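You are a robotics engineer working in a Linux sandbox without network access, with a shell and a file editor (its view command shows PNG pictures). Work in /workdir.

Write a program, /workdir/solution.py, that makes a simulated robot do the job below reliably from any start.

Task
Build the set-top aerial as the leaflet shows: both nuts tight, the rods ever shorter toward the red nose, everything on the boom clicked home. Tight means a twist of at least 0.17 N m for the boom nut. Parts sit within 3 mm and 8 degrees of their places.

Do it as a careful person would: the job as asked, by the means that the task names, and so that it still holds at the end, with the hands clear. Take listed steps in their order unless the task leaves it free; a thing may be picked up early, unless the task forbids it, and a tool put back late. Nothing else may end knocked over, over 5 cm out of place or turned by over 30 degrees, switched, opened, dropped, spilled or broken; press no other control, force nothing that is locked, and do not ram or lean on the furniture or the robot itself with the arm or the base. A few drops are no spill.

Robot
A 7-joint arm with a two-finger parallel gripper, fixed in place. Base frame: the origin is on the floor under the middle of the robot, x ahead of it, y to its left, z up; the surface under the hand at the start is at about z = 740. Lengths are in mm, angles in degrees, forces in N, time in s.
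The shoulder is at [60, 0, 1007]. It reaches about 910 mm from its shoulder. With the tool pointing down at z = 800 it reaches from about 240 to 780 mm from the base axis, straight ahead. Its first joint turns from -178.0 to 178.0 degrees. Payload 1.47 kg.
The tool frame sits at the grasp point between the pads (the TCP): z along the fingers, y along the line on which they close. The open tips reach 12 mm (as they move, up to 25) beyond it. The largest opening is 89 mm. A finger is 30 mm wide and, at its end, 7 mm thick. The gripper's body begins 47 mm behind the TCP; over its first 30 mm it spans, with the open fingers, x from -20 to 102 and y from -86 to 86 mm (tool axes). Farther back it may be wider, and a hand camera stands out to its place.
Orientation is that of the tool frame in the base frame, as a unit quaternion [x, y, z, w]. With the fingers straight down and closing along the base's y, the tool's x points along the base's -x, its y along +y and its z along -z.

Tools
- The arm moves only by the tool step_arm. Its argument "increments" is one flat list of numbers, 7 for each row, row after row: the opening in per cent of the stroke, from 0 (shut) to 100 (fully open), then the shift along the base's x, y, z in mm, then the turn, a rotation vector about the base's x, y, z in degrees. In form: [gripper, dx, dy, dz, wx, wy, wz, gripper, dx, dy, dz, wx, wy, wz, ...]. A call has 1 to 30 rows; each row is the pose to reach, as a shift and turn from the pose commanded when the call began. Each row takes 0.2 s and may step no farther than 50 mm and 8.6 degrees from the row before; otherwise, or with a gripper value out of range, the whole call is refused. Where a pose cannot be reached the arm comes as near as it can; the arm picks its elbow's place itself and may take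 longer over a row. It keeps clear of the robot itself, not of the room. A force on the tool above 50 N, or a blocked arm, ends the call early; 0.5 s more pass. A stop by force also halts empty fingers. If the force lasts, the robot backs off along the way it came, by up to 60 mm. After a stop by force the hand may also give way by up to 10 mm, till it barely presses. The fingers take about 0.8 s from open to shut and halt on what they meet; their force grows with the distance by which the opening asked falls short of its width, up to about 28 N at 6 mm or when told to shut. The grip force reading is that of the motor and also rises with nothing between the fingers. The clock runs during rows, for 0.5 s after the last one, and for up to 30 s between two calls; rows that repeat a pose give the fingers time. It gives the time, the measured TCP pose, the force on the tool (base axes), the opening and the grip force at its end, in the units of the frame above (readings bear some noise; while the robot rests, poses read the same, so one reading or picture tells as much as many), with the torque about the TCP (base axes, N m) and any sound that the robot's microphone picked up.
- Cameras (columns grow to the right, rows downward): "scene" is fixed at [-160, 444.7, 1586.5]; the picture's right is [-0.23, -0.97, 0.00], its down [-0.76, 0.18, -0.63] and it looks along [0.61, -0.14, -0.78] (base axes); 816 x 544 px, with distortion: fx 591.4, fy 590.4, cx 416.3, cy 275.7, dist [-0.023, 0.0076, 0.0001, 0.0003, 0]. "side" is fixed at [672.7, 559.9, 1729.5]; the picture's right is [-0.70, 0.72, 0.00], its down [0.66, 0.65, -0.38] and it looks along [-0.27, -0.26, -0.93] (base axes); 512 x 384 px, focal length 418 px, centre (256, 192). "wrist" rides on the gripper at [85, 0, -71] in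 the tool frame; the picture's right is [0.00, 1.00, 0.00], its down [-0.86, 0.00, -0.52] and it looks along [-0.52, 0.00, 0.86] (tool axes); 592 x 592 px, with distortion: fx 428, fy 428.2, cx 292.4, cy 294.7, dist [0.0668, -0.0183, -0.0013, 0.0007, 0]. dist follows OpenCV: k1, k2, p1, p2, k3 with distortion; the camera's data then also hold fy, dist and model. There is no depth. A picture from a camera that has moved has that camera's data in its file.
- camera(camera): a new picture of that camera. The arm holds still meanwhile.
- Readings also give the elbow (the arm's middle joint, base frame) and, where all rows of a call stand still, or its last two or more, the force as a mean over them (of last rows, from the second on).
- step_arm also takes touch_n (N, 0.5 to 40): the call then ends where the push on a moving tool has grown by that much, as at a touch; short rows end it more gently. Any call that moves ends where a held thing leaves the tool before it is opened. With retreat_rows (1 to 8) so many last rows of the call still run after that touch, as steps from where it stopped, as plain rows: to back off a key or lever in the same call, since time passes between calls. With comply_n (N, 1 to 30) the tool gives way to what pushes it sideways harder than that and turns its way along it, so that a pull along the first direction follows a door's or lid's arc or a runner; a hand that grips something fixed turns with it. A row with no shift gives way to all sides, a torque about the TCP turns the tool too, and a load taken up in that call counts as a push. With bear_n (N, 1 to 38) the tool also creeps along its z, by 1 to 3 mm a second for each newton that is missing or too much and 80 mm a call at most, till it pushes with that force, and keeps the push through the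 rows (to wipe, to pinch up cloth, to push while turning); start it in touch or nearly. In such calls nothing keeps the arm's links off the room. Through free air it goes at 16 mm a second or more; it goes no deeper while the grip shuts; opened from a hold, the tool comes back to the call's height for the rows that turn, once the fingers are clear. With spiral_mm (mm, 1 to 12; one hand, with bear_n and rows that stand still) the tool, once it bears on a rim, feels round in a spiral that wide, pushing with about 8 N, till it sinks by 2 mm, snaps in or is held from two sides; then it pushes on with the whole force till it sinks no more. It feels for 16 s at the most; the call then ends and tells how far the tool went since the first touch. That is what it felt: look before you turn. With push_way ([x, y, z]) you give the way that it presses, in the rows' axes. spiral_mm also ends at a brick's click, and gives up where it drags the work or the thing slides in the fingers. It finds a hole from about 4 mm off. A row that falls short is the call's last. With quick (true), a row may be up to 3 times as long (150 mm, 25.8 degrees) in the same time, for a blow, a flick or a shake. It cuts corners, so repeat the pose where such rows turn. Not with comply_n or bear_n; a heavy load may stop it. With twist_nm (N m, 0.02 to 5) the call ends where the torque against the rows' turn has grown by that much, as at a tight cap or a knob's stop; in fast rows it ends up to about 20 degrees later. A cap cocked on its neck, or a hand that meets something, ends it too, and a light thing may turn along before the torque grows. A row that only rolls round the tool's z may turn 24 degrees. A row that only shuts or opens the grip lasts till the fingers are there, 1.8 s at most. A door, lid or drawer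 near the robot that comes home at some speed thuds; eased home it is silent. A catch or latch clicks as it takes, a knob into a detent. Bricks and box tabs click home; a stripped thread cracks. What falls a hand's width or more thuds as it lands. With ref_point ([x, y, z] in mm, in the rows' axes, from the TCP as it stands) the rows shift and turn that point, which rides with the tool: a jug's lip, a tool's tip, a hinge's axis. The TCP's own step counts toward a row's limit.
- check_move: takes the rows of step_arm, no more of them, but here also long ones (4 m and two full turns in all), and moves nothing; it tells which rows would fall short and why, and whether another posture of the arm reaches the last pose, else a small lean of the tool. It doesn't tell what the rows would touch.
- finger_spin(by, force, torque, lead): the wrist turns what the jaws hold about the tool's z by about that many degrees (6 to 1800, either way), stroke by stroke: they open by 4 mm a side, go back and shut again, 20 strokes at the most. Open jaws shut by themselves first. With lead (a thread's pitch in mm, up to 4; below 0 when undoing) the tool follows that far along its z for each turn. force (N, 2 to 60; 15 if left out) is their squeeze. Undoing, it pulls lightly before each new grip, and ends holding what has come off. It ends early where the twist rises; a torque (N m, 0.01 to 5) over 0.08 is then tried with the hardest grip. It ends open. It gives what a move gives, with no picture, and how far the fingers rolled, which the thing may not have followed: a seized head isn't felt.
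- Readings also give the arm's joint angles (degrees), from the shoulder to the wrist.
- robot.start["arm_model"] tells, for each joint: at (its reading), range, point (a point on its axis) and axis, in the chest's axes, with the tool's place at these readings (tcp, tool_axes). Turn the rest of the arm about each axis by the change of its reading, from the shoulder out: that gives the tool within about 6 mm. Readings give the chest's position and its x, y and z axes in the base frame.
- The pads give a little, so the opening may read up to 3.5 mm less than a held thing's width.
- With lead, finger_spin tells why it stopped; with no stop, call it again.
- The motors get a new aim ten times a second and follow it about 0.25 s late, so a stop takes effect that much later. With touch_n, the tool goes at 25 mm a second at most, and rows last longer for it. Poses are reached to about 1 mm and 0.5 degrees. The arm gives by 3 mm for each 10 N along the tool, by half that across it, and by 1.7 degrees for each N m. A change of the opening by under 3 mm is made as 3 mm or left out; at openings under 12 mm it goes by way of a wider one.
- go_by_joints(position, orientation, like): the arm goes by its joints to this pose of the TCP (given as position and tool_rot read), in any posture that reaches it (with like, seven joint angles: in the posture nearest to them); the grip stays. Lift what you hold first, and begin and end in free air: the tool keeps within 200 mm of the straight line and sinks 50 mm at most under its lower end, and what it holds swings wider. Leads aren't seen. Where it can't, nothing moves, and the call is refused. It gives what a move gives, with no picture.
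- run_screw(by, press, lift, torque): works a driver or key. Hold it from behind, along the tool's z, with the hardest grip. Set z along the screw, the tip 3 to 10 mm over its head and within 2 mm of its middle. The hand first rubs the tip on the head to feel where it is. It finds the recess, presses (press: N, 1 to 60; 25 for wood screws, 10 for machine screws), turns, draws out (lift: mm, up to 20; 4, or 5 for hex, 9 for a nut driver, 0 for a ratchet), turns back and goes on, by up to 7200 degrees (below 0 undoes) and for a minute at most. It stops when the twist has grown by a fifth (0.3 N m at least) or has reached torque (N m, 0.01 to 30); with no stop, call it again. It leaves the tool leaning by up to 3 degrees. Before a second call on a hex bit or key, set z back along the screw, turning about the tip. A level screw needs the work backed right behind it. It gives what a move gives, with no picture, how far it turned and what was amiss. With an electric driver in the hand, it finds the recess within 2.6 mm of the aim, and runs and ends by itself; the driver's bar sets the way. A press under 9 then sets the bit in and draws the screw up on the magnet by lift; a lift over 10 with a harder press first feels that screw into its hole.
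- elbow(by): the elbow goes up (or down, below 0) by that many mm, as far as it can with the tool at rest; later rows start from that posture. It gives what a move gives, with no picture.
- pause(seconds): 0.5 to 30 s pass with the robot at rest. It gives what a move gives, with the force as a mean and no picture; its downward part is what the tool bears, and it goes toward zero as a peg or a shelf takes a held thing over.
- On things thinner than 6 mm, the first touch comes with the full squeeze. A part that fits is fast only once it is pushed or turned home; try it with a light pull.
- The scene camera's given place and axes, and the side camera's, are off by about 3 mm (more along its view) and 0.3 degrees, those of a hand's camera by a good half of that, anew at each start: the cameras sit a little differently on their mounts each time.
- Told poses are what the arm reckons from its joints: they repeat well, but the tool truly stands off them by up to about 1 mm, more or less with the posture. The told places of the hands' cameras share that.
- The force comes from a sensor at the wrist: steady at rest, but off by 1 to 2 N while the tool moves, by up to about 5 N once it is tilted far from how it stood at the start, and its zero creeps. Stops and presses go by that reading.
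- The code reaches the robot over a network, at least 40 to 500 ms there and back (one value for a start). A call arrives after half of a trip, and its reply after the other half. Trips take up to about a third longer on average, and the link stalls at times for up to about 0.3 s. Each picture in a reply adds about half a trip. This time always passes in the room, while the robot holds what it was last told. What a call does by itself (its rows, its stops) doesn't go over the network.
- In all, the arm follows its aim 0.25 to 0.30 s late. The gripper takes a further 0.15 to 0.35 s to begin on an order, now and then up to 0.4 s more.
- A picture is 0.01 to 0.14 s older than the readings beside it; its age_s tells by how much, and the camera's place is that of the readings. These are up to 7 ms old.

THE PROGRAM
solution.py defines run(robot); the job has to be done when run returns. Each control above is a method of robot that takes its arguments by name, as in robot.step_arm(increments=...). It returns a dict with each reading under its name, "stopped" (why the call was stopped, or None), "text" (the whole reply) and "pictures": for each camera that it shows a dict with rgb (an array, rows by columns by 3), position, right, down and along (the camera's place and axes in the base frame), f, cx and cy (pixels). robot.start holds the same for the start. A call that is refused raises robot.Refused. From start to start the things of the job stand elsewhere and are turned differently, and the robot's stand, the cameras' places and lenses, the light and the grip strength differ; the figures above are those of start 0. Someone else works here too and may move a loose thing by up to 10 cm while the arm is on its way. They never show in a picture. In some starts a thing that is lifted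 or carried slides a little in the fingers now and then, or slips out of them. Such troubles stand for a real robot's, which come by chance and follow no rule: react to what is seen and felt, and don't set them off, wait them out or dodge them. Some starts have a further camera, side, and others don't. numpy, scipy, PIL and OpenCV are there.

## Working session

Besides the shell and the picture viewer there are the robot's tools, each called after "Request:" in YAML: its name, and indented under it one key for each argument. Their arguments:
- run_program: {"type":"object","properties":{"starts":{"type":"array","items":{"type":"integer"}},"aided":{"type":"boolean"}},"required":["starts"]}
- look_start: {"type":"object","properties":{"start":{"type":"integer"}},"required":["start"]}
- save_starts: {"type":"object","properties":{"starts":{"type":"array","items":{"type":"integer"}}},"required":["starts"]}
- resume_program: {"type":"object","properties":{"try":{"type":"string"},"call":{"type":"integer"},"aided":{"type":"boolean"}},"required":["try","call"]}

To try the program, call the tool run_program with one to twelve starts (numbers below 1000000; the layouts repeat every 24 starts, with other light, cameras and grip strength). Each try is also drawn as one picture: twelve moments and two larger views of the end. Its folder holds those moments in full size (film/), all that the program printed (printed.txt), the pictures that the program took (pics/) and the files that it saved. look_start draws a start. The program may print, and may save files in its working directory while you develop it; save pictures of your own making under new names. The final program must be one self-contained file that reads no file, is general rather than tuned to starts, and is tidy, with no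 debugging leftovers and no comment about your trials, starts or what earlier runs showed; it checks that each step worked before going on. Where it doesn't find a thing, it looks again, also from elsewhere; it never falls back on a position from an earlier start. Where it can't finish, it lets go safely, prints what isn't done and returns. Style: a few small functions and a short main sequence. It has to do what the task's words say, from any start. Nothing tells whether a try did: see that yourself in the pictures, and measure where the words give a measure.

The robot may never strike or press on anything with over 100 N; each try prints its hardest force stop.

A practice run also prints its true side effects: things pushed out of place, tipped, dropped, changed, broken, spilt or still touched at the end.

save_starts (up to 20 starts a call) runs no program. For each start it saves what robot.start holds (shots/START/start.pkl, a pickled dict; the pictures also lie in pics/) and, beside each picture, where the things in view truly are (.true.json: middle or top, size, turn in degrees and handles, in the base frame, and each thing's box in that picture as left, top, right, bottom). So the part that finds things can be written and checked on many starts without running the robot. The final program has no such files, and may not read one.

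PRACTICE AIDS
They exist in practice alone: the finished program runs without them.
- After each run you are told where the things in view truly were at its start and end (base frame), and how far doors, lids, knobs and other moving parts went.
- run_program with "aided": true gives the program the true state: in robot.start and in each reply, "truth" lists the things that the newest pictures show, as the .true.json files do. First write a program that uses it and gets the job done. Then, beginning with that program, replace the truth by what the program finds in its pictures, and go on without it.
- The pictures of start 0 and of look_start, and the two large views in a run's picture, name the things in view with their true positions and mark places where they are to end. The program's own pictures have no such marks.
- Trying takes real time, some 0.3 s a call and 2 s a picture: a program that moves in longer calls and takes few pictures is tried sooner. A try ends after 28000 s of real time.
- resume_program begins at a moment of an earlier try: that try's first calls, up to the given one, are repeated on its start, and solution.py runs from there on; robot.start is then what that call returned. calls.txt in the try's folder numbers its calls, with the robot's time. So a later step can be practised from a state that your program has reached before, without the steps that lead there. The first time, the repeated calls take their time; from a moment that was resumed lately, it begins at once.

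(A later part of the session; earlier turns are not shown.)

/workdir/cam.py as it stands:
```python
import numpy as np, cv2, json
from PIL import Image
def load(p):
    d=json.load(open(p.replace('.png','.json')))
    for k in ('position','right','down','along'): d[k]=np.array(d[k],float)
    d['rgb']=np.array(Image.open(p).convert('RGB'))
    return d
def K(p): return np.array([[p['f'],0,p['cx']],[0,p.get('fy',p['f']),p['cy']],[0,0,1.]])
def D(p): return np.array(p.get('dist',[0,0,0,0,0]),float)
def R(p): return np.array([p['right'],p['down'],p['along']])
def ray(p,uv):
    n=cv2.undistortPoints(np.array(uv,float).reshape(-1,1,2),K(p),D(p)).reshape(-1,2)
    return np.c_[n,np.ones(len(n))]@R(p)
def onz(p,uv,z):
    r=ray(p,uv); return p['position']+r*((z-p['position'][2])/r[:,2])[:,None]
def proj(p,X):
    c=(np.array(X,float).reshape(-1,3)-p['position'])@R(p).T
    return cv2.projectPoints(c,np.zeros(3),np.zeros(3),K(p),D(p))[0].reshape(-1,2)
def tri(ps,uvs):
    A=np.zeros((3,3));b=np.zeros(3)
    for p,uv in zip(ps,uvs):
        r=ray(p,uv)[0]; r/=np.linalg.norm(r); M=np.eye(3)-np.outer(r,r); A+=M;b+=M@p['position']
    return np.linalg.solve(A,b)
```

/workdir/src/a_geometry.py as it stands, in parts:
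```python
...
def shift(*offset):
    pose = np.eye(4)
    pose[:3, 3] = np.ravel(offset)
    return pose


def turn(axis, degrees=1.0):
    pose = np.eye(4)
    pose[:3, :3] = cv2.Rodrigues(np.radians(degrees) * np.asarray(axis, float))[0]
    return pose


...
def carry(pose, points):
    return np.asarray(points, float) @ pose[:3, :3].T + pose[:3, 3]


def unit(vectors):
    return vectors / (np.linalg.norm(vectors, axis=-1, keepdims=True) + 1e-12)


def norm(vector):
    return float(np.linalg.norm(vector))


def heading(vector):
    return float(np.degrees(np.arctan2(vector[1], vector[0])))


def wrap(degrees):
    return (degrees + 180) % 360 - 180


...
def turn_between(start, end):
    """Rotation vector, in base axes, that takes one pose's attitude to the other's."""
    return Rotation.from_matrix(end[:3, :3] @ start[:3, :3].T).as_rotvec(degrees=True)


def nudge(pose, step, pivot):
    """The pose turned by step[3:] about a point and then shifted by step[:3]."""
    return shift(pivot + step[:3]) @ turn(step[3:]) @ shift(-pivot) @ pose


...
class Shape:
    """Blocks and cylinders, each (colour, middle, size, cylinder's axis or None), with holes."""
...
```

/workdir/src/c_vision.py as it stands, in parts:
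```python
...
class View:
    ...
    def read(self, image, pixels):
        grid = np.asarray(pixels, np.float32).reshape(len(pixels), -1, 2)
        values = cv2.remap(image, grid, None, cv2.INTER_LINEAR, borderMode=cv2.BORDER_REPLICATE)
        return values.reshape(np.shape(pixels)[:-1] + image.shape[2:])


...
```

View /workdir/start0/pics/000_scene.png

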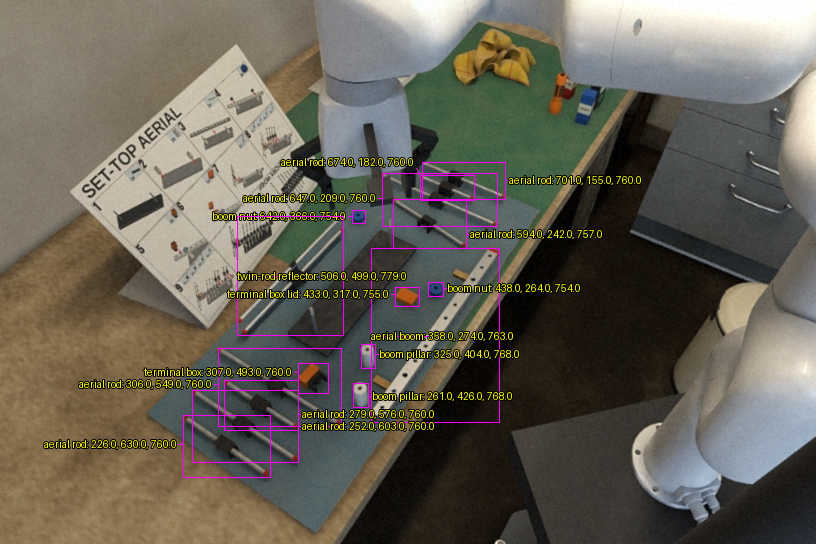

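```bash
cd /workdir && cat shots/0/pics/000_scene.true.json | head -c 2500; echo; ls shots/0/pics; head -60 tab.txt; sed -n 1,80p calib_dims.py
```

```text
{"time_s": 0.0, "things": [{"name": "aerial boom", "centre": [358.0, 274.0, 763.0], "size": [384.0, 21.0, 14.0], "yaw": -45.0, "tilt": 0, "foot_top_z": [756.0, 770.0], "box": [371, 248, 499, 422]}, {"name": "boom pillar", "centre": [261.0, 426.0, 768.0], "size": [18.0, 18.0, 40.0], "yaw": 43.0, "tilt": 0, "foot_top_z": [748.0, 788.0], "box": [353, 383, 368, 407]}, {"name": "boom pillar", "centre": [325.0, 404.0, 768.0], "size": [18.0, 18.0, 40.0], "yaw": 44.0, "tilt": 0, "foot_top_z": [748.0, 788.0], "box": [361, 344, 375, 368]}, {"name": "boom nut", "centre": [642.0, 366.0, 754.0], "size": [23.0, 23.0, 13.0], "yaw": -160.0, "tilt": 0, "foot_top_z": [748.0, 761.0], "box": [352, 210, 365, 223]}, {"name": "boom nut", "centre": [438.0, 264.0, 754.0], "size": [23.0, 23.0, 13.0], "yaw": -132.0, "tilt": 0, "foot_top_z": [748.0, 761.0], "box": [428, 282, 443, 296]}, {"name": "aerial rod", "centre": [647.0, 209.0, 760.0], "size": [18.0, 260.0, 25.0], "yaw": -45.0, "tilt": 0, "foot_top_z": [748.0, 773.0], "box": [382, 173, 497, 226]}, {"name": "aerial rod", "centre": [306.0, 549.0, 760.0], "size": [18.0, 240.0, 25.0], "yaw": -45.0, "tilt": 0, "foot_top_z": [748.0, 773.0], "box": [218, 348, 341, 426]}, {"name": "aerial rod", "centre": [701.0, 155.0, 760.0], "size": [18.0, 220.0, 25.0], "yaw": -45.0, "tilt": 0, "foot_top_z": [748.0, 773.0], "box": [422, 162, 505, 199]}, {"name": "aerial rod", "centre": [252.0, 603.0, 760.0], "size": [18.0, 200.0, 25.0], "yaw": -45.0, "tilt": 0, "foot_top_z": [748.0, 773.0], "box": [192, 390, 298, 462]}, {"name": "aerial rod", "centre": [594.0, 242.0, 757.0], "size": [18.0, 180.0, 25.0], "yaw":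 -57.0, "tilt": 90, "foot_top_z": [748.0, 766.0], "box": [393, 199, 466, 248]}, {"name": "aerial rod", "centre": [226.0, 630.0, 760.0], "size": [18.0, 160.0, 25.0], "yaw": -45.0, "tilt": 0, "foot_top_z": [748.0, 773.0], "box": [183, 415, 270, 477]}, {"name": "aerial rod", "centre": [279.0, 576.0, 760.0], "size": [18.0, 140.0, 25.0], "yaw": -45.0, "tilt": 0, "foot_top_z": [748.0, 773.0], "box": [224, 380, 298, 430]}, {"name": "aerial rod", "centre": [674.0, 182.0, 760.0], "size": [18.0, 120.0, 25.0], "yaw": -45.0, "tilt": 0, "foot_top_z": [748.0, 773.0], "box": [420, 175, 474, 200]}, {"name": "twin-rod reflector", "centre": [506.0, 499.0, 779.0], "size": [18.0, 270.0, 63.0], "yaw": 45.0, "tilt": 0, "foot_top_z": [748.0, 811.0], "box": [237, 216, 343, 335]}, {"name": "terminal box", "centre": [307.0, 493.0, 760.0], "size": [24.0, 34.0, 33.0], "yaw
000_scene.json
000_scene.png
000_scene.true.json
000_side.json
000_side.png
000_side.true.json
000_wrist.json
000_wrist.png
000_wrist.true.json
== 0 [379.5, 375.8, 1071.0] [0.0, 1.0, 0.0, 0.0] [48.6, 2.8, 1.1, 96.6, -0.1, 80.7, -130.3] ['scene', 'wrist', 'side'] [-0.1, -0.0, 1006.9] [60.0, 0.0, 0.0] 16
   aerial boom        [358, 274, 763] [384, 21, 14] -45.0 0 [756.0, 770.0] 
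   aerial rod         [647, 209, 760] [18, 260, 25] -45.0 0 [748.0, 773.0] 
   aerial rod         [306, 549, 760] [18, 240, 25] -45.0 0 [748.0, 773.0] 
   aerial rod         [701, 155, 760] [18, 220, 25] -45.0 0 [748.0, 773.0] 
   aerial rod         [252, 603, 760] [18, 200, 25] -45.0 0 [748.0, 773.0] 
   aerial rod         [594, 242, 757] [18, 180, 25] -57.0 90 [748.0, 766.0] 
   aerial rod         [226, 630, 760] [18, 160, 25] -45.0 0 [748.0, 773.0] 
   aerial rod         [279, 576, 760] [18, 140, 25] -45.0 0 [748.0, 773.0] 
   aerial rod         [674, 182, 760] [18, 120, 25] -45.0 0 [748.0, 773.0] 
   boom nut           [642, 366, 754] [23, 23, 13] -160.0 0 [748.0, 761.0] 
   boom nut           [438, 264, 754] [23, 23, 13] -132.0 0 [748.0, 761.0] 
   boom pillar        [261, 426, 768] [18, 18, 40] 43.0 0 [748.0, 788.0] 
   boom pillar        [325, 404, 768] [18, 18, 40] 44.0 0 [748.0, 788.0] 
   terminal box       [307, 493, 760] [24, 34, 33] -138.0 90 [748.0, 772.0] 
   terminal box lid   [433, 317, 755] [24, 34, 14] -45.0 0 [748.0, 762.0] 
   twin-rod reflector [506, 499, 779] [18, 270, 63] 45.0 0 [748.0, 811.0] 
== 1 [408.3, 344.4, 1026.1] [0.0, 1.0, 0.001, 0.0] [43.0, 2.1, 1.7, 104.7, 0.0, 73.1, -135.3] ['scene', 'wrist', 'side'] [0.1, -0.0, 1007.0] [60.0, 0.0, 0.0] 16
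   aerial boom        [402, 329, 763] [384, 21, 14] -45.0 0 [756.0, 770.0] 
   aerial rod         [682, 244, 760] [18, 260, 25] -45.0 0 [748.0, 773.0] 
   aerial rod         [342, 585, 760] [18, 240, 25] -45.0 0 [748.0, 773.0] 
   aerial rod         [736, 190, 760] [18, 220, 25] -45.0 0 [748.0, 773.0] 
   aerial rod         [288, 639, 760] [18, 200, 25] -45.0 0 [748.0, 773.0] 
   aerial rod         [655, 271, 760] [18, 180, 25] -45.0 0 [748.0, 773.0] 
   aerial rod         [185, 592, 757] [18, 160, 25] -43.0 90 [748.0, 766.0] 
   aerial rod         [315, 612, 760] [18, 140, 25] -45.0 0 [748.0, 773.0] 
   aerial rod         [709, 217, 760] [18, 120, 25] -45.0 0 [748.0, 773.0] 
   boom nut           [511, 295, 754] [23, 23, 13] -10.0 0 [748.0, 761.0] 
   boom nut           [733, 368, 754] [23, 23, 13] 52.0 0 [748.0, 761.0] 
   boom pillar        [225, 518, 768] [18, 18, 40] -100.0 0 [748.0, 788.0] 
   boom pillar        [402, 438, 768] [18, 18, 40] -20.0 0 [748.0, 788.0] 
   terminal box       [438, 226, 758] [24, 34, 33] -108.0 100 [740.0, 776.0] 
   terminal box lid   [468, 352, 755] [24, 34, 14] -45.0 0 [748.0, 762.0] 
   twin-rod reflector [541, 534, 779] [18, 270, 63] 45.0 0 [748.0, 811.0] 
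== 2 [401.7, 351.8, 1044.3] [0.0, 1.0, 0.0, 0.0] [44.4, 2.1, 1.5, 101.7, -0.1, 76.2, -134.1] ['scene', 'wrist', 'side'] [0.0, 0.1, 1007.0] [60.0, 0.0, 0.0] 16
   aerial boom        [402, 400, 763] [384, 21, 14] -45.0 0 [756.0, 770.0] 
   aerial rod         [682, 315, 760] [18, 260, 25] -45.0 0 [748.0, 773.0] 
   aerial rod         [342, 655, 760] [18, 240, 25] -45.0 0 [748.0, 773.0] 
   aerial rod         [736, 261, 760] [18, 220, 25] -45.0 0 [748.0, 773.0] 
   aerial rod         [288, 709, 760] [18, 200, 25] -45.0 0 [748.0, 773.0] 
   aerial rod         [655, 342, 760] [18, 180, 25] -45.0 0 [748.0, 773.0] 
   aerial rod         [261, 736, 760] [18, 160, 25] -45.0 0 [748.0, 773.0] 
   aerial rod         [315, 682, 760] [18, 140, 25] -45.0 0 [748.0, 773.0] 
   aerial rod         [709, 288, 760] [18, 120, 25] -45.0 0 [748.0, 773.0] 
   boom nut           [483, 385, 754] [23, 23, 13] -138.0 0 [748.0, 761.0] 
   boom nut           [582, 344, 754] [23, 23, 13] -12.0 0 [748.0, 761.0] 
   boom pillar        [349, 515, 768] [18, 18, 40] -71.0 0 [748.0, 788.0] 
   boom pillar        [431, 293, 760] [18, 18, 40] 179.0 0 [740.0, 780.0] 
   terminal box       [428, 463, 764] [24, 34, 33] -45.0 0 [748.0, 781.0] 
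   terminal box lid   [452, 415, 755] [24, 34, 14] -48.0 0 [748.0, 762.0] 
   twin-rod reflector [542, 578, 779] [18, 270, 63] -136.0 0 [748.0, 811.0] 
== 3 [405.5, 306.7, 1071.9] [-0.001, 1.0, 0.0, 0.0] [41.4, -3.4, 0.1, 103.5, 0.0, 79.8, -138.5] ['scene', 'wrist', 'side'] [-0.3, -0.2, 1007.1] [60.0, 0.0, 0.0] 16
   aerial boom        [367, 294, 763] [384, 21, 14] -45.0 0 [756.0, 770.0] 
   aerial rod         [647, 209, 760] [18, 260, 25] -45.0 0 [748.0, 773.0] 
   aerial rod         [306, 550, 760] [18, 240, 25] -45.0 0 [748.0, 773.0] 
   aerial rod         [726, 123, 754] [18, 220, 25] -32.0 175 [736.0, 772.0] 
   aerial rod         [252, 603, 760] [18, 200, 25] -45.0 0 [748.0, 773.0] 
   aerial rod         [620, 236, 760] [18, 180, 25] -45.0 0 [748.0, 773.0] 
   aerial rod         [160, 589, 757] [18, 160, 25] 147.0 90 [748.0, 766.0] 
   aerial rod         [279, 576, 760] [18, 140, 25] -45.0 0 [748.0, 773.0] 
import glob,json,sys
from cam import load
from PIL import Image
exec(open('src/a_geometry.py').read()); exec(open('src/c_vision.py').read())
from scipy.optimize import least_squares
CAMERA=np.eye(4); CAMERA[:3]=np.transpose([[0,1,0],[-.8565,0,-.5161],[-.5161,0,.8565],[85,0,-71]])
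D=dict(sx=18,sy=28,top=25,leg=10,lt=3,rz=17.5,rd=8,cd=8.6,cl=5,pd=5,pl=9,bx=24,by=34,b0=16,b1=33,wall=2.5,
  lx=24,ly=34,l0=7,l1=14,px=18.5,py=28.5,nd=23,nh=13,nhole=6,pid=18,pih=40,pihole=6.5,
  bw=20,bh=14,b_lo=-192,b_hi=186,n_hi=192,nw=21,pitch=32,h1=5.5,h2=7,fx=276,fy=84,fh=10,fb=2,st=112,sd=5,td=6,t0=63,t1=83,mx=7,my=16,mt=63,rz2=57.5)
D.update({'sx': 17.6, 'sy': 27.6, 'top': 24.7, 'leg': 10.75, 'lt': 3.2, 'rz': 17.8, 'rd': 7, 'cd': 7, 'cl': 5.5, 'pd': 4.0, 'pl': 6, 'bx': 23.8, 'by': 33.8, 'b0': 16.65, 'b1': 32.8, 'px': 17.81, 'py': 27.89, 'nd': 24.82, 'nh': 12.7,'n0':4, 'pid': 20.2, 'pih': 40, 'pihole': 6.24, 'b_lo': -190, 'b_hi': 186.46, 'n_hi': 193.97, 'nw': 20, 'h1': 5.09, 'h2': 6.85, 'fh': 11.5, 'fb': 2.63, 'st': 111.5, 't0': 63.5, 't1': 84, 'mx': 6, 'my': 14, 'mt': 63, 'rz2': 58.7,'rtop':30,'rz1':22.7})
D.update({'o%d'%i:x for i,x in enumerate([-175,-143,-111,-81,-49,-17,15,47,79,111,143,175])})
def saddle(d,top):
    return [('black',(0,0,(d['leg']+top)/2),(d['sx'],d['sy'],top-d['leg']),None)]+[('black',(0,s*(d['sy']-d['lt'])/2,d['leg']/2),(d['sx'],d['lt'],d['leg']),None) for s in(1,-1)]+[('black',(0,0,d['leg']-d['pl']/2),(d['pd'],d['pd'],d['pl']),2)]
def bar(d,L,z,y0):
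    o=[]
    for s in (1,-1):
        y1=L/2-d['cl']
        o+=[('metal',(0,s*(y0+y1)/2,z),(d['rd'],y1-y0,d['rd']),1),('red',(0,s*(L-d['cl'])/2,z),(d['cd'],d['cl'],d['cd']),1)]
    return o
def mk(k,d):
    if k[:3]=='rod': return Shape(saddle(d,d['top'])+bar(d,int(k[3:]),d['rz'],d['sy']/2))
    if k=='refl': return Shape(saddle(d,d['rtop'])+bar(d,270,d['rz1'],d['sy']/2)+bar(d,270,d['rz2'],d['my']/2)+[('black',(0,0,(d['rtop']+d['mt'])/2),(d['mx'],d['my'],d['mt']-d['rtop']),None)])
    if k=='box': return Shape(saddle(d,d['b0'])+[('orange',(0,0,(d['b0']+d['b1'])/2),(d['bx'],d['by'],d['b1']-d['b0']),None)])
    if k=='lid': return Shape([('orange',(0,0,(d['l0']+d['l1'])/2),(d['lx'],d['ly'],d['l1']-d['l0']),None),('orange',(0,0,d['l0']/2),(d['px'],d['py'],d['l0']),None)])
    if k=='nut': return Shape([('blue',(0,0,(d['nh']+d['n0'])/2),(d['nd'],d['nd'],d['nh']-d['n0']),2)],[(Z*d['nh'],d['nhole'],1)])
    if k=='pil': return Shape([('metal',(0,0,d['pih']/2),(d['pid'],d['pid'],d['pih']),2)],[(Z*d['pih'],d['pihole'],1)])
    if k=='boom': return Shape([('metal',((d['b_lo']+d['b_hi'])/2,0,d['bh']/2),(d['b_hi']-d['b_lo'],d['bw'],d['bh']),None),('red',((d['n_hi']+d['b_hi'])/2,0,d['bh']/2),(d['n_hi']-d['b_hi'],d['nw'],d['bh']),None)],[(X*d['o%d'%i]+Z*d['bh'],d['h2'] if i in(2,9) else d['h1'],1) for i in range(12)])
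    if k=='foot': return Shape([('iron',(0,0,d['fh']/2),(d['fx'],d['fy'],d['fh']),None)]+[s for x in(-d['st'],d['st']) for s in (('metal',(x,0,(d['fh']+d['t0'])/2),(d['sd'],d['sd'],d['t0']-d['fh']),2),('metal',(x,0,(d['t1']+d['t0'])/2),(d['td'],d['td'],d['t1']-d['t0']),2))],bevel=d['fb'])
def at(x,y,z,yaw,roll=0,mid=0): return shift(x,y,z)@turn(Z,yaw)@turn(Y,roll)@shift(0,0,-mid)
parts=[['box',at(307,493,760,-138,90,16.5)],['rod180',at(594,242,757,-57,-90,12.5)],['rod240',at(306,549,748,-45)],['rod140',at(279,576,748,-45)],['lid',at(433,317,748,-45)],['nut',at(438,264,748,0)],['nut',at(642,366,748,0)],['pil',at(325,404,748,0)],['pil',at(261,426,748,0)],['refl',at(506,499,748,45)],['boom',at(356.2,275.6,756,-45)],['foot',at(494.5,376.2,748,-46)]]
views=[View(load(f)) for f in sorted(glob.glob('runs/004_start0/pics/*wrist.png'))[1:]+sorted(glob.glob('runs/007_start0/pics/*wrist.png'))[1:]]
F=Shape([('black',(0,s*55,-20),(34,22,66),None) for s in(1,-1)]+[('black',(0,s*70,-50),(34,50,60),None) for s in(1,-1)])
tone=np.array([.07,.06,4.3])
for v in views: v.fingers=F; v.balance(tone)
class P: pass
def oth(i,S):
    o=[]
    for j,(k,T) in enumerate(parts):
        if j!=i: p=P();p.shape=S[j];p.pose=T;o.append(p)
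    return o
def draw(v,S,i,size=400,half=30):
    T=parts[i][1]; c=v.pixels(carry(T,S[i].middle)); h=half*428/norm(v.eye-T[:3,3]); s=size/2/h
    M=np.array([[s,0,size/2-s*c[0]],[0,s,size/2-s*c[1]]]); im=cv2.warpAffine((255*(v.rgb/255)**.6).astype('uint8'),M,(size,size),flags=cv2.INTER_CUBIC)
    m=match_edges(v,S[i],T,2)
    if m:
        for p,a in zip(v.pixels(m[0]),m[4]): cv2.circle(im,tuple(int(x) for x in (p*s+M[:,2]).round()),1,(0,255,0) if a==a else (255,255,0),-1)
    return im
if __name__=='__main__':
    S=[mk(k,D) for k,_ in parts]
    for i,(k,T) in enumerate(parts):
        opts=[T] if k not in('box','rod180') else [T,T@shift(S[i].middle)@turn(Y,180)@shift(-S[i].middle)]
        r=[fit(S[i],t,views,[3,3,.2,.1,.1,3],others=oth(i,S)) for t in opts]; parts[i][1],sc=max(r,key=lambda x:x[1]); print(k,[round(x[1],2) for x in r],carry(parts[i][1],S[i].middle).round(1))
    he=np.array([1.1,0,2.4,-.13,-.1,.03]); dv=np.zeros((len(views),3)); names=list(D)
    def setv():
        for v,t in zip(views,dv): v.pose=shift(t)@v.told@shift(he[:3])@turn(he[3:])
    setv()
    for it in range(7):
        S=[mk(k,D) for k,_ in parts]; nP=len(parts); N=6*nP+6+3*len(views)+len(names); H=np.zeros((N,N)); g=np.zeros(N); res=[]
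        for i,(k,T) in enumerate(parts):
            alt={}
            for n in names:
                s2=mk(k,dict(D,**{n:D[n]+1e-3}))
                if not(np.array_equal(s2.middles,S[i].middles) and np.array_equal(s2.halves,S[i].halves) and str(s2.holes)==str(S[i].holes) and s2.bevel==S[i].bevel): alt[n]=s2
            O=oth(i,S)
            for j,v in enumerate(views):
                m=match_edges(v,S[i],T,3 if it<4 else 2,O)
                if not m: continue
                pt,nr,off,sure,_=m; J=np.zeros((len(pt),N)); J[:,6*i:6*i+6]=pixel_slopes(v,pt,nr,carry(T,S[i].middle))
                Jc=-pixel_slopes(v,pt,nr,v.eye); Rv=v.pose[:3,:3]
                J[:,6*nP:6*nP+3]=Jc[:,:3]@Rv; J[:,6*nP+3:6*nP+6]=Jc[:,3:]@Rv; J[:,6*nP+6+3*j:6*nP+9+3*j]=Jc[:,:3]
                from scipy.spatial import cKDTree
                for n,s2 in alt.items():
                    q=carry(T,s2.outline(carry(inv(T),v.eye))[0]); dd,ix=cKDTree(q).query(pt)
                    J[:,N-len(names)+names.index(n)]=((q[ix]-pt)*J[:,6*i:6*i+3]).sum(1)*1e3*(dd<.01)
                w=sure/(1+(off/(1.5 if it<3 else .7))**2)**2; H+=(J.T*w)@J; g+=(J.T*w)@off; res+=list(off[sure>.5])
        pr=np.r_[np.tile([.01,.01,.01,30,30,.01],nP),[.1]*6,[8]*(3*len(views)),[1]*len(names)]
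        cur=np.r_[np.zeros(6*nP),he,dv.ravel(),np.zeros(len(names))]
        x=np.linalg.solve(H+np.diag(pr),g-pr*cur)
        for i in range(nP): parts[i][1]=nudge(parts[i][1],x[6*i:6*i+6],carry(parts[i][1],S[i].middle))
        he+=x[6*nP:6*nP+6]; dv+=x[6*nP+6:N-len(names)].reshape(-1,3); setv()
```

```bash
cd /workdir && python -c "
import pickle
s=pickle.load(open('shots/0/start.pkl','rb'))
print(s.keys()); print(s['arm_model']); print(s['text'])
"; cat cam.py mont.py; cat calib_foot.py | head -70
```

```text
dict_keys(['stopped', 'text', 'clock', 'position', 'tool_rot', 'force', 'wrist_torque', 'finger_gap', 'finger_force', 'joint angles', 'elbow', 'chest position', 'chest axes', 'pictures', 'arm_model'])
{'at': [48.56, 2.79, 1.1, 96.57, -0.06, 80.65, -130.34], 'range': [[-175.0, 175.0], [-116.0, 118.0], [-175.0, 175.0], [-3.0, 181.0], [-175.0, 175.0], [-95.0, 178.0], [-175.0, 175.0]], 'point': [[60.0, 0.0, 0.0], [60.0, 0.0, 0.0], [69.5, 10.7, 292.7], [103.4, 50.7, 290.1], [330.4, 317.8, 310.8], [330.4, 317.8, 310.8], [379.6, 375.7, 213.8]], 'axis': [[0.0, 0.0, 1.0], [-0.7496, 0.6619, 0.0], [0.0323, 0.0365, 0.9988], [-0.7621, 0.6474, 0.0009], [0.6387, 0.7521, -0.1627], [-0.7622, 0.6473, -0.0001], [-0.0001, -0.0003, -1.0]], 'slides': [False, False, False, False, False, False, False], 'tcp': [379.5, 375.7, 64.0], 'tool_axes': [[-1.0, -0.0001, 0.0001], [-0.0001, 1.0, -0.0003], [-0.0001, -0.0003, -1.0]]}
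clock: 0.0
position: [379.5, 375.8, 1071.0]
tool_rot: [0.0, 1.0, 0.0, 0.0]
force: [0.0, 0.0, 0.0]
wrist_torque: [0.0, 0.0, 0.0]
finger_gap: 88.8
finger_force: 0.1
joint angles: [48.6, 2.8, 1.1, 96.6, -0.1, 80.7, -130.3]
elbow: [103.1, 51.0, 1297.0]
chest position: [-0.1, -0.0, 1006.9]
chest axes: [[1.0, 0.0, 0.0], [0.0, 1.0, 0.0], [0.0, 0.0, 1.0]]
import numpy as np, cv2, json
from PIL import Image
def load(p):
    d=json.load(open(p.replace('.png','.json')))
    for k in ('position','right','down','along'): d[k]=np.array(d[k],float)
    d['rgb']=np.array(Image.open(p).convert('RGB'))
    return d
def K(p): return np.array([[p['f'],0,p['cx']],[0,p.get('fy',p['f']),p['cy']],[0,0,1.]])
def D(p): return np.array(p.get('dist',[0,0,0,0,0]),float)
def R(p): return np.array([p['right'],p['down'],p['along']])
def ray(p,uv):
    n=cv2.undistortPoints(np.array(uv,float).reshape(-1,1,2),K(p),D(p)).reshape(-1,2)
    return np.c_[n,np.ones(len(n))]@R(p)
def onz(p,uv,z):
    r=ray(p,uv); return p['position']+r*((z-p['position'][2])/r[:,2])[:,None]
def proj(p,X):
    c=(np.array(X,float).reshape(-1,3)-p['position'])@R(p).T
    return cv2.projectPoints(c,np.zeros(3),np.zeros(3),K(p),D(p))[0].reshape(-1,2)
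def tri(ps,uvs):
    A=np.zeros((3,3));b=np.zeros(3)
    for p,uv in zip(ps,uvs):
        r=ray(p,uv)[0]; r/=np.linalg.norm(r); M=np.eye(3)-np.outer(r,r); A+=M;b+=M@p['position']
    return np.linalg.solve(A,b)
import sys,glob
from PIL import Image, ImageDraw
import numpy as np
def mont(files,out,crop=None,size=400,cols=4,gamma=0.6,rot=0):
    W=Image.new('RGB',(size*cols,size*((len(files)+cols-1)//cols)))
    for i,f in enumerate(files):
        a=Image.open(f).convert('RGB')
        if crop: a=a.crop(crop)
        a=a.resize((size,int(size*a.size[1]/a.size[0])),Image.LANCZOS).rotate(rot)
        a=Image.fromarray((255*(np.array(a)/255.)**gamma).astype('uint8'))
        ImageDraw.Draw(a).text((3,3),f.split('/')[-1],fill=(255,255,0))
        W.paste(a,((i%cols)*size,(i//cols)*size))
    W.save(out)
import glob,json,sys
from cam import load
from PIL import Image
exec(open('src/a_geometry.py').read()); exec(open('src/c_vision.py').read())
from scipy.optimize import least_squares
CAMERA=np.eye(4); CAMERA[:3]=np.transpose([[0,1,0],[-.8565,0,-.5161],[-.5161,0,.8565],[85,0,-71]])
D=dict(sx=18,sy=28,top=25,leg=10,lt=3,rz=17.5,rd=8,cd=8.6,cl=5,pd=5,pl=9,bx=24,by=34,b0=16,b1=33,wall=2.5,
  lx=24,ly=34,l0=7,l1=14,px=18.5,py=28.5,nd=23,nh=13,nhole=6,pid=18,pih=40,pihole=6.5,
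  bw=20,bh=14,b_lo=-192,b_hi=186,n_hi=192,nw=21,pitch=32,h1=5.5,h2=7,fx=276,fy=84,fh=10,fb=2,st=112,sd=5,td=6,t0=63,t1=83,mx=7,my=16,mt=63,rz2=57.5)
D.update({'sx': 17.6, 'sy': 27.6, 'top': 24.7, 'leg': 10.75, 'lt': 3.2, 'rz': 17.8, 'rd': 7, 'cd': 7, 'cl': 5.5, 'pd': 4.0, 'pl': 6, 'bx': 23.8, 'by': 33.8, 'b0': 16.65, 'b1': 32.8, 'px': 17.81, 'py': 27.89, 'nd': 24.82, 'nh': 12.7,'n0':4, 'pid': 20.2, 'pih': 40, 'pihole': 6.24, 'b_lo': -190, 'b_hi': 186.46, 'n_hi': 193.97, 'nw': 20, 'h1': 5.09, 'h2': 6.85, 'fh': 12, 'fb': 2.63, 'st': 111.5, 't0': 63.5, 't1': 84, 'mx': 6, 'my': 14, 'mt': 63, 'rz2': 58.7,'rtop':30,'rz1':22.7})
D.update({'o%d'%i:x for i,x in enumerate([-175,-143,-111,-81,-49,-17,15,47,79,111,143,175])})
def saddle(d,top):
    return [('black',(0,0,(d['leg']+top)/2),(d['sx'],d['sy'],top-d['leg']),None)]+[('black',(0,s*(d['sy']-d['lt'])/2,d['leg']/2),(d['sx'],d['lt'],d['leg']),None) for s in(1,-1)]+[('black',(0,0,d['leg']-d['pl']/2),(d['pd'],d['pd'],d['pl']),2)]
def bar(d,L,z,y0):
    o=[]
    for s in (1,-1):
        y1=L/2-d['cl']
        o+=[('metal',(0,s*(y0+y1)/2,z),(d['rd'],y1-y0,d['rd']),1),('red',(0,s*(L-d['cl'])/2,z),(d['cd'],d['cl'],d['cd']),1)]
    return o
def mk(k,d):
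    if k[:3]=='rod': return Shape(saddle(d,d['top'])+bar(d,int(k[3:]),d['rz'],d['sy']/2))
    if k=='refl': return Shape(saddle(d,d['rtop'])+bar(d,270,d['rz1'],d['sy']/2)+bar(d,270,d['rz2'],d['my']/2)+[('black',(0,0,(d['rtop']+d['mt'])/2),(d['mx'],d['my'],d['mt']-d['rtop']),None)])
    if k=='box': return Shape(saddle(d,d['b0'])+[('orange',(0,0,(d['b0']+d['b1'])/2),(d['bx'],d['by'],d['b1']-d['b0']),None)])
    if k=='lid': return Shape([('orange',(0,0,(d['l0']+d['l1'])/2),(d['lx'],d['ly'],d['l1']-d['l0']),None),('orange',(0,0,d['l0']/2),(d['px'],d['py'],d['l0']),None)])
    if k=='nut': return Shape([('blue',(0,0,(d['nh']+d['n0'])/2),(d['nd'],d['nd'],d['nh']-d['n0']),2)],[(Z*d['nh'],d['nhole'],1)])
    if k=='pil': return Shape([('metal',(0,0,d['pih']/2),(d['pid'],d['pid'],d['pih']),2)],[(Z*d['pih'],d['pihole'],1)])
    if k=='boom': return Shape([('metal',((d['b_lo']+d['b_hi'])/2,0,d['bh']/2),(d['b_hi']-d['b_lo'],d['bw'],d['bh']),None),('red',((d['n_hi']+d['b_hi'])/2,0,d['bh']/2),(d['n_hi']-d['b_hi'],d['nw'],d['bh']),None)],[(X*d['o%d'%i]+Z*d['bh'],d['h2'] if i in(2,9) else d['h1'],1) for i in range(12)])
    if k=='foot': return Shape([('iron',(0,0,d['fh']/2),(d['fx'],d['fy'],d['fh']),None)]+[s for x in(-d['st'],d['st']) for s in (('metal',(x,0,(d['fh']+d['t0'])/2),(d['sd'],d['sd'],d['t0']-d['fh']),2),('metal',(x,0,(d['t1']+d['t0'])/2),(d['td'],d['td'],d['t1']-d['t0']),2))],bevel=d['fb'])
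def at(x,y,z,yaw,roll=0,mid=0): return shift(x,y,z)@turn(Z,yaw)@turn(Y,roll)@shift(0,0,-mid)
parts=[['box',at(307,493,760,-138,90,16.5)],['rod180',at(594,242,757,-57,-90,12.5)],['rod240',at(306,549,748,-45)],['rod140',at(279,576,748,-45)],['lid',at(433,317,748,-45)],['nut',at(438,264,748,0)],['nut',at(642,366,748,0)],['pil',at(325,404,748,0)],['pil',at(261,426,748,0)],['refl',at(506,499,748,45)],['boom',at(356.2,275.6,756,-45)],['foot',at(470,400,748,-45)]]
views=[View(load(f)) for f in sorted(glob.glob('runs/007_start0/pics/*wrist.png'))[1:]]
F=Shape([('black',(0,s*55,-20),(34,22,66),None) for s in(1,-1)]+[('black',(0,s*70,-50),(34,50,60),None) for s in(1,-1)])
tone=np.array([.07,.06,4.3])
for v in views: v.fingers=F; v.balance(tone)
class P: pass
def oth(i,S):
    o=[]
    for j,(k,T) in enumerate(parts):
        if j!=i: p=P();p.shape=S[j];p.pose=T;o.append(p)
    return o
def draw(v,S,i,size=400,half=30):
    T=parts[i][1]; c=v.pixels(carry(T,S[i].middle)); h=half*428/norm(v.eye-T[:3,3]); s=size/2/h
    M=np.array([[s,0,size/2-s*c[0]],[0,s,size/2-s*c[1]]]); im=cv2.warpAffine((255*(v.rgb/255)**.6).astype('uint8'),M,(size,size),flags=cv2.INTER_CUBIC)
    m=match_edges(v,S[i],T,2)
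    if m:
        for p,a in zip(v.pixels(m[0]),m[4]): cv2.circle(im,tuple(int(x) for x in (p*s+M[:,2]).round()),1,(0,255,0) if a==a else (255,255,0),-1)
    return im
if __name__=='__main__':
    S=[mk(k,D) for k,_ in parts]
    for i,(k,T) in enumerate(parts):
        opts=[T] if k not in('box','rod180') else [T,T@shift(S[i].middle)@turn(Y,180)@shift(-S[i].middle)]
        r=[fit(S[i],t,views,[3,3,.2,.1,.1,3],others=oth(i,S)) for t in opts]; parts[i][1],sc=max(r,key=lambda x:x[1]); print(k,[round(x[1],2) for x in r],carry(parts[i][1],S[i].middle).round(1))
    he=np.array([1.1,0,2.4,-.13,-.1,.03]); dv=np.zeros((len(views),3)); names=list(D)
    def setv():
        for v,t in zip(views,dv): v.pose=shift(t)@v.told@shift(he[:3])@turn(he[3:])
    setv()
    for it in range(7):
        S=[mk(k,D) for k,_ in parts]; nP=len(parts); N=6*nP+6+3*len(views)+len(names); H=np.zeros((N,N)); g=np.zeros(N); res=[]
        for i,(k,T) in enumerate(parts):
            alt={}
            for n in names:
                s2=mk(k,dict(D,**{n:D[n]+1e-3}))
                if not(np.array_equal(s2.middles,S[i].middles) and np.array_equal(s2.halves,S[i].halves) and str(s2.holes)==str(S[i].holes) and s2.bevel==S[i].bevel): alt[n]=s2
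            O=oth(i,S)
            for j,v in enumerate(views):
                m=match_edges(v,S[i],T,3 if it<4 else 2,O)
                if not m: continue
                pt,nr,off,sure,_=m; J=np.zeros((len(pt),N)); J[:,6*i:6*i+6]=pixel_slopes(v,pt,nr,carry(T,S[i].middle))
                Jc=-pixel_slopes(v,pt,nr,v.eye); Rv=v.pose[:3,:3]
                J[:,6*nP:6*nP+3]=Jc[:,:3]@Rv; J[:,6*nP+3:6*nP+6]=Jc[:,3:]@Rv; J[:,6*nP+6+3*j:6*nP+9+3*j]=Jc[:,:3]
```

```bash
cd /workdir && cat > src/b_parts.py <<'EOF'
# ---------------------------------------------------------------- the kit and the hand
# A part's frame has its origin at the middle of its underside, z up and y along its rod or long
# side; the boom's and the foot's x points toward the nose.

def saddle(top):
    legs = [("black", (0, side * 12.2, 5.35), (17.6, 3.25, 10.7), None) for side in (1, -1)]
    pin = ("black", (0, 0, 7.2), (4, 4, 7), 2)
    return [("black", (0, 0, (10.7 + top) / 2), (17.6, 27.6, top - 10.7), None), *legs, pin]


def bar(length, height, root=13.8):
    end = length / 2 - 5.5
    return [solid for side in (1, -1) for solid in (
        ("metal", (0, side * (root + end) / 2, height), (6.8, end - root, 6.8), 1),
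        ("red", (0, side * (end + 2.75), height), (6.8, 5.5, 6.8), 1))]


STUDS = (-111, 111)
SEATS = {"reflector": -175, "box": -143, "rod 260": -81, "rod 240": -49, "rod 220": -17,
         "rod 200": 15, "rod 180": 47, "rod 160": 79, "rod 140": 143, "rod 120": 175}
RODS = {f"rod {length}": length for length in range(260, 100, -20)}
PLATE_TOP, STUD_TOP, PILLAR_TOP, BOOM_TOP, BAR_HEIGHT = 14, 83, 40, 14, 17.7
SHAPES = {
    "foot": Shape([("iron", (0, 0, PLATE_TOP / 2), (276, 83, PLATE_TOP), None)]
                  + [("metal", (x, 0, (PLATE_TOP + STUD_TOP) / 2), (5.8, 5.8, STUD_TOP - PLATE_TOP), 2)
                     for x in STUDS], bevel=2.3),
    "pillar": Shape([("metal", (0, 0, 20), (20.2, 20.2, PILLAR_TOP), 2)], [(Z * PILLAR_TOP, 6.3, 1)]),
    "boom": Shape([("metal", (-2, 0, 7), (376, 20, BOOM_TOP), None), ("red", (190, 0, 7), (8, 20, BOOM_TOP), None)],
                  [(X * x + Z * BOOM_TOP, 6.85 if x in STUDS else 5.05, 1) for x in (*STUDS, *SEATS.values())]),
    "nut": Shape([("blue", (0, 0, 8.35), (25, 25, 8.7), 2), ("blue", (0, 0, 2), (12, 12, 4), 2)], [(Z * 12.7, 6, 1)]),
    "box": Shape(saddle(16.6) + [("orange", (0, 0, 24.65), (23.6, 33.6, 16.1), None)]),
    "lid": Shape([("orange", (0, 0, 10.1), (24, 34, 7), None), ("orange", (0, 0, 3.3), (18, 28, 6.6), None)]),
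    "reflector": Shape(saddle(30) + bar(270, 22.6) + bar(270, 57.6, 6.75)
                       + [("black", (0, 0, 46.1), (5.6, 13.5, 32.2), None)]),
    **{name: Shape(saddle(24.5) + bar(length, BAR_HEIGHT)) for name, length in RODS.items()},
}

CAMERA = np.eye(4)
CAMERA[:3] = np.transpose([[0, 1, 0], [-0.8565, 0, -0.5161], [-0.5161, 0, 0.8565], [85, 0, -71]])


def tip_reach(gap):
    """How far the finger tips stand out beyond the tool's origin at this opening."""
    return np.sqrt(55 ** 2 - (gap / 2 - 9) ** 2) - 29.8


def finger_solids(gap):
    half, tip = gap / 2, tip_reach(gap)
    return [("hand", (0, side * (half + out), tip - back), size, None) for side in (1, -1)
            for out, back, size in ((3.5, 20.5, (31, 7, 41)), (10.75, 25.5, (18, 7.5, 31)),
                                    (16, 48, (28, 22, 14)), (26, 63, (28, 48, 18)))]


def hand_shape(gap):
    return Shape(finger_solids(gap) + [
        ("hand", (5, 0, -66), (54, 104, 38), None), ("hand", (0, 0, -120), (80, 104, 70), None),
        ("hand", (-44.5, 0, -104.5), (25, 36, 37), None), ("hand", (92, 0, -86), (36, 32, 36), None),
        ("hand", (58, 0, -112), (44, 30, 26), None), ("hand", (0, 0, -225), (90, 90, 140), 2)])


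EOF
cat > src/d_arm.py <<'EOF'
# ---------------------------------------------------------------- the arm

def pose_of(reading):
    pose = shift(reading["position"])
    pose[:3, :3] = Rotation.from_quat(reading["tool_rot"]).as_matrix()
    return pose


def down(yaw):
    """The tool pointing straight down, its camera on the side opposite to this heading."""
    return turn(Z, yaw) @ np.diag([-1.0, 1, -1, 1])


class Kinematics:
    """Tells the joint angles for a pose of the tool, with the elbow upright."""

    def __init__(self, start):
        model, chest = start["arm_model"], shift(start["chest position"])
        chest[:3, :3] = np.transpose(start["chest axes"])
        self.zero, self.limits = np.array(model["at"]), np.array(model["range"])
        self.points, self.axes = carry(chest, model["point"]), unit(np.array(model["axis"]) @ chest[:3, :3].T)
        self.tool = shift(model["tcp"])
        self.tool[:3, :3] = Rotation.from_matrix(np.transpose(model["tool_axes"])).as_matrix()
        self.tool, self.shoulder = chest @ self.tool, self.points[1]

    def forward(self, joints):
        """The tool's pose, and its motion per degree of each joint."""
        pose, points, axes = np.eye(4), [], []
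        for point, axis, degrees in zip(self.points, self.axes, joints - self.zero):
            points.append(carry(pose, point))
            axes.append(pose[:3, :3] @ axis)
            step = turn(axis, degrees)
            step[:3, 3] = point - step[:3, :3] @ point
            pose = pose @ step
        pose = pose @ self.tool
        return pose, np.c_[np.radians(np.cross(axes, pose[:3, 3] - points)), axes].T

    def solve(self, pose):
        """Joint angles with room to spare on all sides, or None."""
        bearing = heading(pose[:3, 3] - 200 * pose[:3, 2] - self.shoulder)
        joints = np.array([bearing, 20, 0, 100, 0, 80, 0.0])
        joints[6] = heading(self.forward(joints)[0][:3, :3].T @ pose[:3, 0])
        free, weight = [0, 1, 3, 4, 5, 6], np.array([1, 1, 1, 4, 4, 4])
        for _ in range(25):
            reached, slopes = self.forward(joints)
            error = np.r_[pose[:3, 3] - reached[:3, 3], turn_between(reached, pose)] * weight
            if norm(error) < 0.5:
                joints[6] = wrap(joints[6])
                inside = (joints > self.limits[:, 0] + 4) & (joints < self.limits[:, 1] - 4)
                return joints if inside.all() and joints[3] > ELBOW_LEAST else None
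            slopes = slopes[:, free] * weight[:, None]
            step = np.linalg.solve(slopes.T @ slopes + 0.02 * np.eye(6), slopes.T @ error)
            joints[free] += step * min(1, 25 / np.abs(step).max())
        return None


ELBOW_LEAST = 25
EOF
cat > tk.py <<'EOF'
import pickle,time
for f in 'a_geometry b_parts c_vision d_arm'.split(): exec(open(f'src/{f}.py').read())
s=pickle.load(open('shots/0/start.pkl','rb'))
K=Kinematics(s); ELBOW_LEAST=-3
print(K.solve(pose_of(s)))
for r in (250,300,400,500,600,700,720,730,740,750):
    t=time.time(); print(r,K.solve(shift(60+r*.707,r*.707,780)@down(-135)),round(time.time()-t,4))
for x in (0,10,20,30,40): 
    p,_=K.forward(np.array([0,60,0,x,0,60,0.])); print(x,p[:3,3])
EOF
OPENBLAS_NUM_THREADS=1 python tk.py; grep -n "stopped in row" -r runs/008_start22/*.txt | head -3
```

```text
[ 4.96216750e+01  2.80167356e+00  0.00000000e+00  9.65434780e+01
  1.19642211e-03  8.06462822e+01 -1.30381256e+02]
250 [ 4.50168200e+01 -1.88934900e+01  0.00000000e+00  1.73026644e+02
  5.95507479e-03  2.58579848e+01  7.25253808e-03] 0.0017
300 [ 4.50151446e+01 -8.43093880e+00  0.00000000e+00  1.63439935e+02
  7.17918692e-03  2.49837215e+01  4.70010772e-03] 0.0014
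400 [4.50124771e+01 7.74799516e+00 0.00000000e+00 1.43637526e+02
 7.16961681e-03 2.86096352e+01 2.76314099e-03] 0.0011
500 [4.50103317e+01 2.22831955e+01 0.00000000e+00 1.21679822e+02
 5.75660723e-03 3.60278888e+01 2.87966319e-03] 0.0011
600 [4.50085938e+01 3.79615549e+01 0.00000000e+00 9.53912520e+01
 4.24671174e-03 4.66376539e+01 3.68096947e-03] 0.0011
700 [4.50067738e+01 6.07618836e+01 0.00000000e+00 5.47101105e+01
 2.50460722e-03 6.45177595e+01 5.07697165e-03] 0.0013
720 [4.50062125e+01 7.01380593e+01 0.00000000e+00 3.75553145e+01
 1.90790095e-03 7.22632440e+01 5.62435970e-03] 0.0013
730 None 0.0057
740 None 0.0059
750 None 0.0057
0 [ 8.49571611e+02 -1.46090349e-01  1.28868303e+03]
10 [ 8.73221558e+02 -1.51839788e-01  1.19743644e+03]
20 [ 8.80667405e+02 -1.56613021e-01  1.10346932e+03]
30 [ 8.71682915e+02 -1.60265015e-01  1.00963682e+03]
40 [ 8.46541075e+02 -1.62684805e-01  9.18789981e+02]
```

```bash
cd /workdir && python - <<'EOF'
s=open('src/d_arm.py').read()
s=s.replace("joints[3] > ELBOW_LEAST","joints[3] > 38").replace("\n\nELBOW_LEAST = 25\n","")
s+='''

def between(start, end, pace):
    """Poses along the straight way from one pose to another, at most `pace` mm and 8 degrees apart."""
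    step = np.r_[end[:3, 3] - start[:3, 3], turn_between(start, end)]
    count = int(max(norm(step[:3]) / pace, norm(step[3:]) / 8)) + 1
    return [nudge(start, step * (k + 1) / count, start[:3, 3]) for k in range(count)]


class Arm:
    """Moves the tool through poses and keeps the latest readings."""

    def __init__(self, robot):
        self.robot, self.kinematics = robot, Kinematics(robot.start)
        self.reading, self.aim, self.opening = robot.start, pose_of(robot.start), 100

    @property
    def pose(self):
        return pose_of(self.reading)

    @property
    def gap(self):
        return self.reading["finger_gap"]

    def call(self, control, **arguments):
        """Runs a control that ends wherever it ends."""
        self.reading = getattr(self.robot, control)(**arguments)
        self.aim = self.pose
        return self.reading

    def rows(self, poses, **options):
        """Runs one row for each pose; tells why that was stopped, if it was."""
        steps = [[self.opening, *(pose[:3, 3] - self.aim[:3, 3]), *turn_between(self.aim, pose)] for pose in poses]
        self.call("step_arm", increments=np.round(steps, 3).ravel().tolist(), **options)
        if not self.reading["stopped"] and "bear_n" not in options and "comply_n" not in options:
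            self.aim = poses[-1]
        return self.reading["stopped"]

    def move(self, *stations, pace=45, **options):
        """Goes in straight lines through the stations; tells why that was stopped, if it was."""
        poses = [pose for a, b in zip((self.aim, *stations), stations) for pose in between(a, b, pace)]
        for first in range(0, len(poses), 20):
            if stopped := self.rows(poses[first:first + 20], **options):
                return stopped
        return None

    def fingers(self, gap):
        """Opens or shuts the fingers where the tool stands."""
        self.opening = float(np.clip(gap / 0.889, 0, 100))
        self.rows([self.aim] * 3)


'''
open('src/d_arm.py','w').write(s)
EOF
cat > dev.py <<'EOF'
import glob,os,sys,time,json
for _f in sorted(glob.glob('/workdir/src/[a-d]_*.py')): exec(compile(open(_f).read(),_f,'exec'))
_log=open('log.txt','w')
def log(*a):
    print(*a,file=_log,flush=True)
def say(arm,tag):
    r=arm.reading
    t=[l for l in r['text'].split('\n') if not l.startswith(('chest','elbow','joint','tool_rot','position','clock','force:','wrist_t','finger_'))]
    log(tag,r['position'],'F',r['force'],'T',r['wrist_torque'],'gap',r['finger_gap'],r['finger_force'],' | '.join(t),[k for k in r if k not in ('stopped','text','clock','position','tool_rot','force','wrist_torque','finger_gap','finger_force','joint angles','elbow','chest position','chest axes','pictures','truth')])
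EOF
cat > solution.py <<'EOF'
exec(open('/workdir/dev.py').read())
U=unit(np.array([1.,-1,0])); FOOT=np.array([470,400,748.])
def run(robot):
    arm=Arm(robot)
    def at(p,yaw): return shift(p)@down(yaw)
    def over(p,yaw,h=900):
        a=arm.aim.copy(); a[2,3]=max(a[2,3],h)
        arm.move(a,at([p[0],p[1],h],yaw))
    def pick(p,yaw,gap,tag):
        arm.opening=gap/.889
        over(p,yaw); arm.move(at(p+Z*40,yaw)); robot.camera(camera='wrist')
        arm.move(at(p,yaw),pace=10,touch_n=5); say(arm,tag+' down'); arm.fingers(0); say(arm,tag+' grip')
        arm.move(at(p+Z*40,yaw),pace=15); say(arm,tag+' lift')
    def put(p,yaw,depth,tag):
        over(p,yaw,p[2]+depth+40); arm.move(at(p+Z*(depth+4),yaw),pace=15); robot.camera(camera='wrist'); say(arm,tag+' above')
        arm.move(at(p-Z*3,yaw),pace=2,touch_n=4); say(arm,f'{tag} touch (home {p[2]:.1f})')
        if arm.pose[2,3]>p[2]+3:
            arm.rows([arm.aim]*5,bear_n=10,spiral_mm=4); say(arm,tag+' spiral')
            arm.move(shift(0,0,p[2]-3-arm.aim[2,3])@arm.aim,pace=3,touch_n=4); say(arm,tag+' touch2')
        robot.camera(camera='wrist')
    def release(gap,tag):
        arm.fingers(gap); say(arm,tag+' open'); arm.move(shift(0,0,60)@arm.aim); robot.camera(camera='wrist')
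    arm.move(at([380,376,950],-135))
    for p,s in (([261,426],-111),([325,404],111)):
        pick(np.r_[p,748+22+25],-135,45,'pillar')
        put(FOOT+U*s+Z*(14+22+25),-135,69,'pillar'); release(36,'pillar')
    pick(np.array([356.4,275.6,756+2+25.]),-45,45,'boom')
    put(FOOT+Z*(14+40+2+25),-45,29,'boom'); release(40,'boom')
    for p,s in (([438,264],-111),([642,366],111)):
        pick(np.r_[p,748+4.5+25],-135,45,'nut')
        q=FOOT+U*s+Z*(83+4.5+25)
        over(q,-135,920); arm.move(at(q+Z*4,-135),pace=15); robot.camera(camera='wrist')
        arm.move(at(q-Z*15,-135),pace=2,touch_n=3); say(arm,f'nut touch {q[2]}')
        robot.camera(camera='wrist')
        for k in range(3):
            arm.call('finger_spin',by=900,force=15,torque=.25,lead=3); say(arm,'spin'); robot.camera(camera='wrist')
            if 'twist' in arm.reading['text'] or arm.reading['stopped']: break
        release(45,'nut')
EOF
```

```text
(no output)
```

Request:
run_program:
  starts: [0]
  aided: true

```text
start 0: the program ran to its end; ended at 420 s after 86 calls; force stops 0; side effects: none; picture: runs/009_start0/film.png
truly, at the start (base frame, mm): aerial boom middle [358.0, 274.0, 763.0], turned -45.0 degrees; boom pillar middle [261.0, 426.0, 768.0], turned 43.0 degrees; boom pillar middle [325.0, 404.0, 768.0], turned 44.0 degrees; boom nut middle [642.0, 366.0, 754.0], turned -160.0 degrees; boom nut middle [438.0, 264.0, 754.0], turned -132.0 degrees; aerial rod middle [647.0, 209.0, 760.0], turned -45.0 degrees; aerial rod middle [306.0, 549.0, 760.0], turned -45.0 degrees; aerial rod middle [701.0, 155.0, 760.0], turned -45.0 degrees; aerial rod middle [252.0, 603.0, 760.0], turned -45.0 degrees; aerial rod middle [594.0, 242.0, 757.0], turned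 -57.0 degrees; aerial rod middle [226.0, 630.0, 760.0], turned -45.0 degrees; aerial rod middle [279.0, 576.0, 760.0], turned -45.0 degrees; aerial rod middle [674.0, 182.0, 760.0], turned -45.0 degrees; twin-rod reflector middle [506.0, 499.0, 779.0], turned 45.0 degrees; terminal box middle [307.0, 493.0, 760.0], turned -138.0 degrees; terminal box lid middle [433.0, 317.0, 755.0], turned -45.0 degrees
truly, at the end (base frame, mm): aerial boom middle [471.0, 398.0, 809.0], turned -45.0 degrees; boom pillar middle [392.0, 478.0, 782.0], turned 43.0 degrees; boom pillar middle [549.0, 321.0, 782.0], turned 45.0 degrees; boom nut middle [549.0, 321.0, 825.0], turned -168.0 degrees; boom nut middle [392.0, 478.0, 822.0], turned 1.0 degrees; aerial rod middle [647.0, 209.0, 760.0], turned -45.0 degrees; aerial rod middle [306.0, 549.0, 760.0], turned -45.0 degrees; aerial rod middle [701.0, 155.0, 760.0], turned -45.0 degrees; aerial rod middle [252.0, 603.0, 760.0], turned -45.0 degrees; aerial rod middle [594.0, 242.0, 757.0], turned -56.0 degrees; aerial rod middle [226.0, 630.0, 760.0], turned -45.0 degrees; aerial rod middle [279.0, 576.0, 760.0], turned -45.0 degrees; aerial rod middle [674.0, 182.0, 760.0], turned -45.0 degrees; twin-rod reflector middle [506.0, 498.0, 779.0], turned 45.0 degrees; terminal box middle [307.0, 493.0, 760.0], turned -138.0 degrees; terminal box lid middle [433.0, 317.0, 755.0], turned -45.0 degrees
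```

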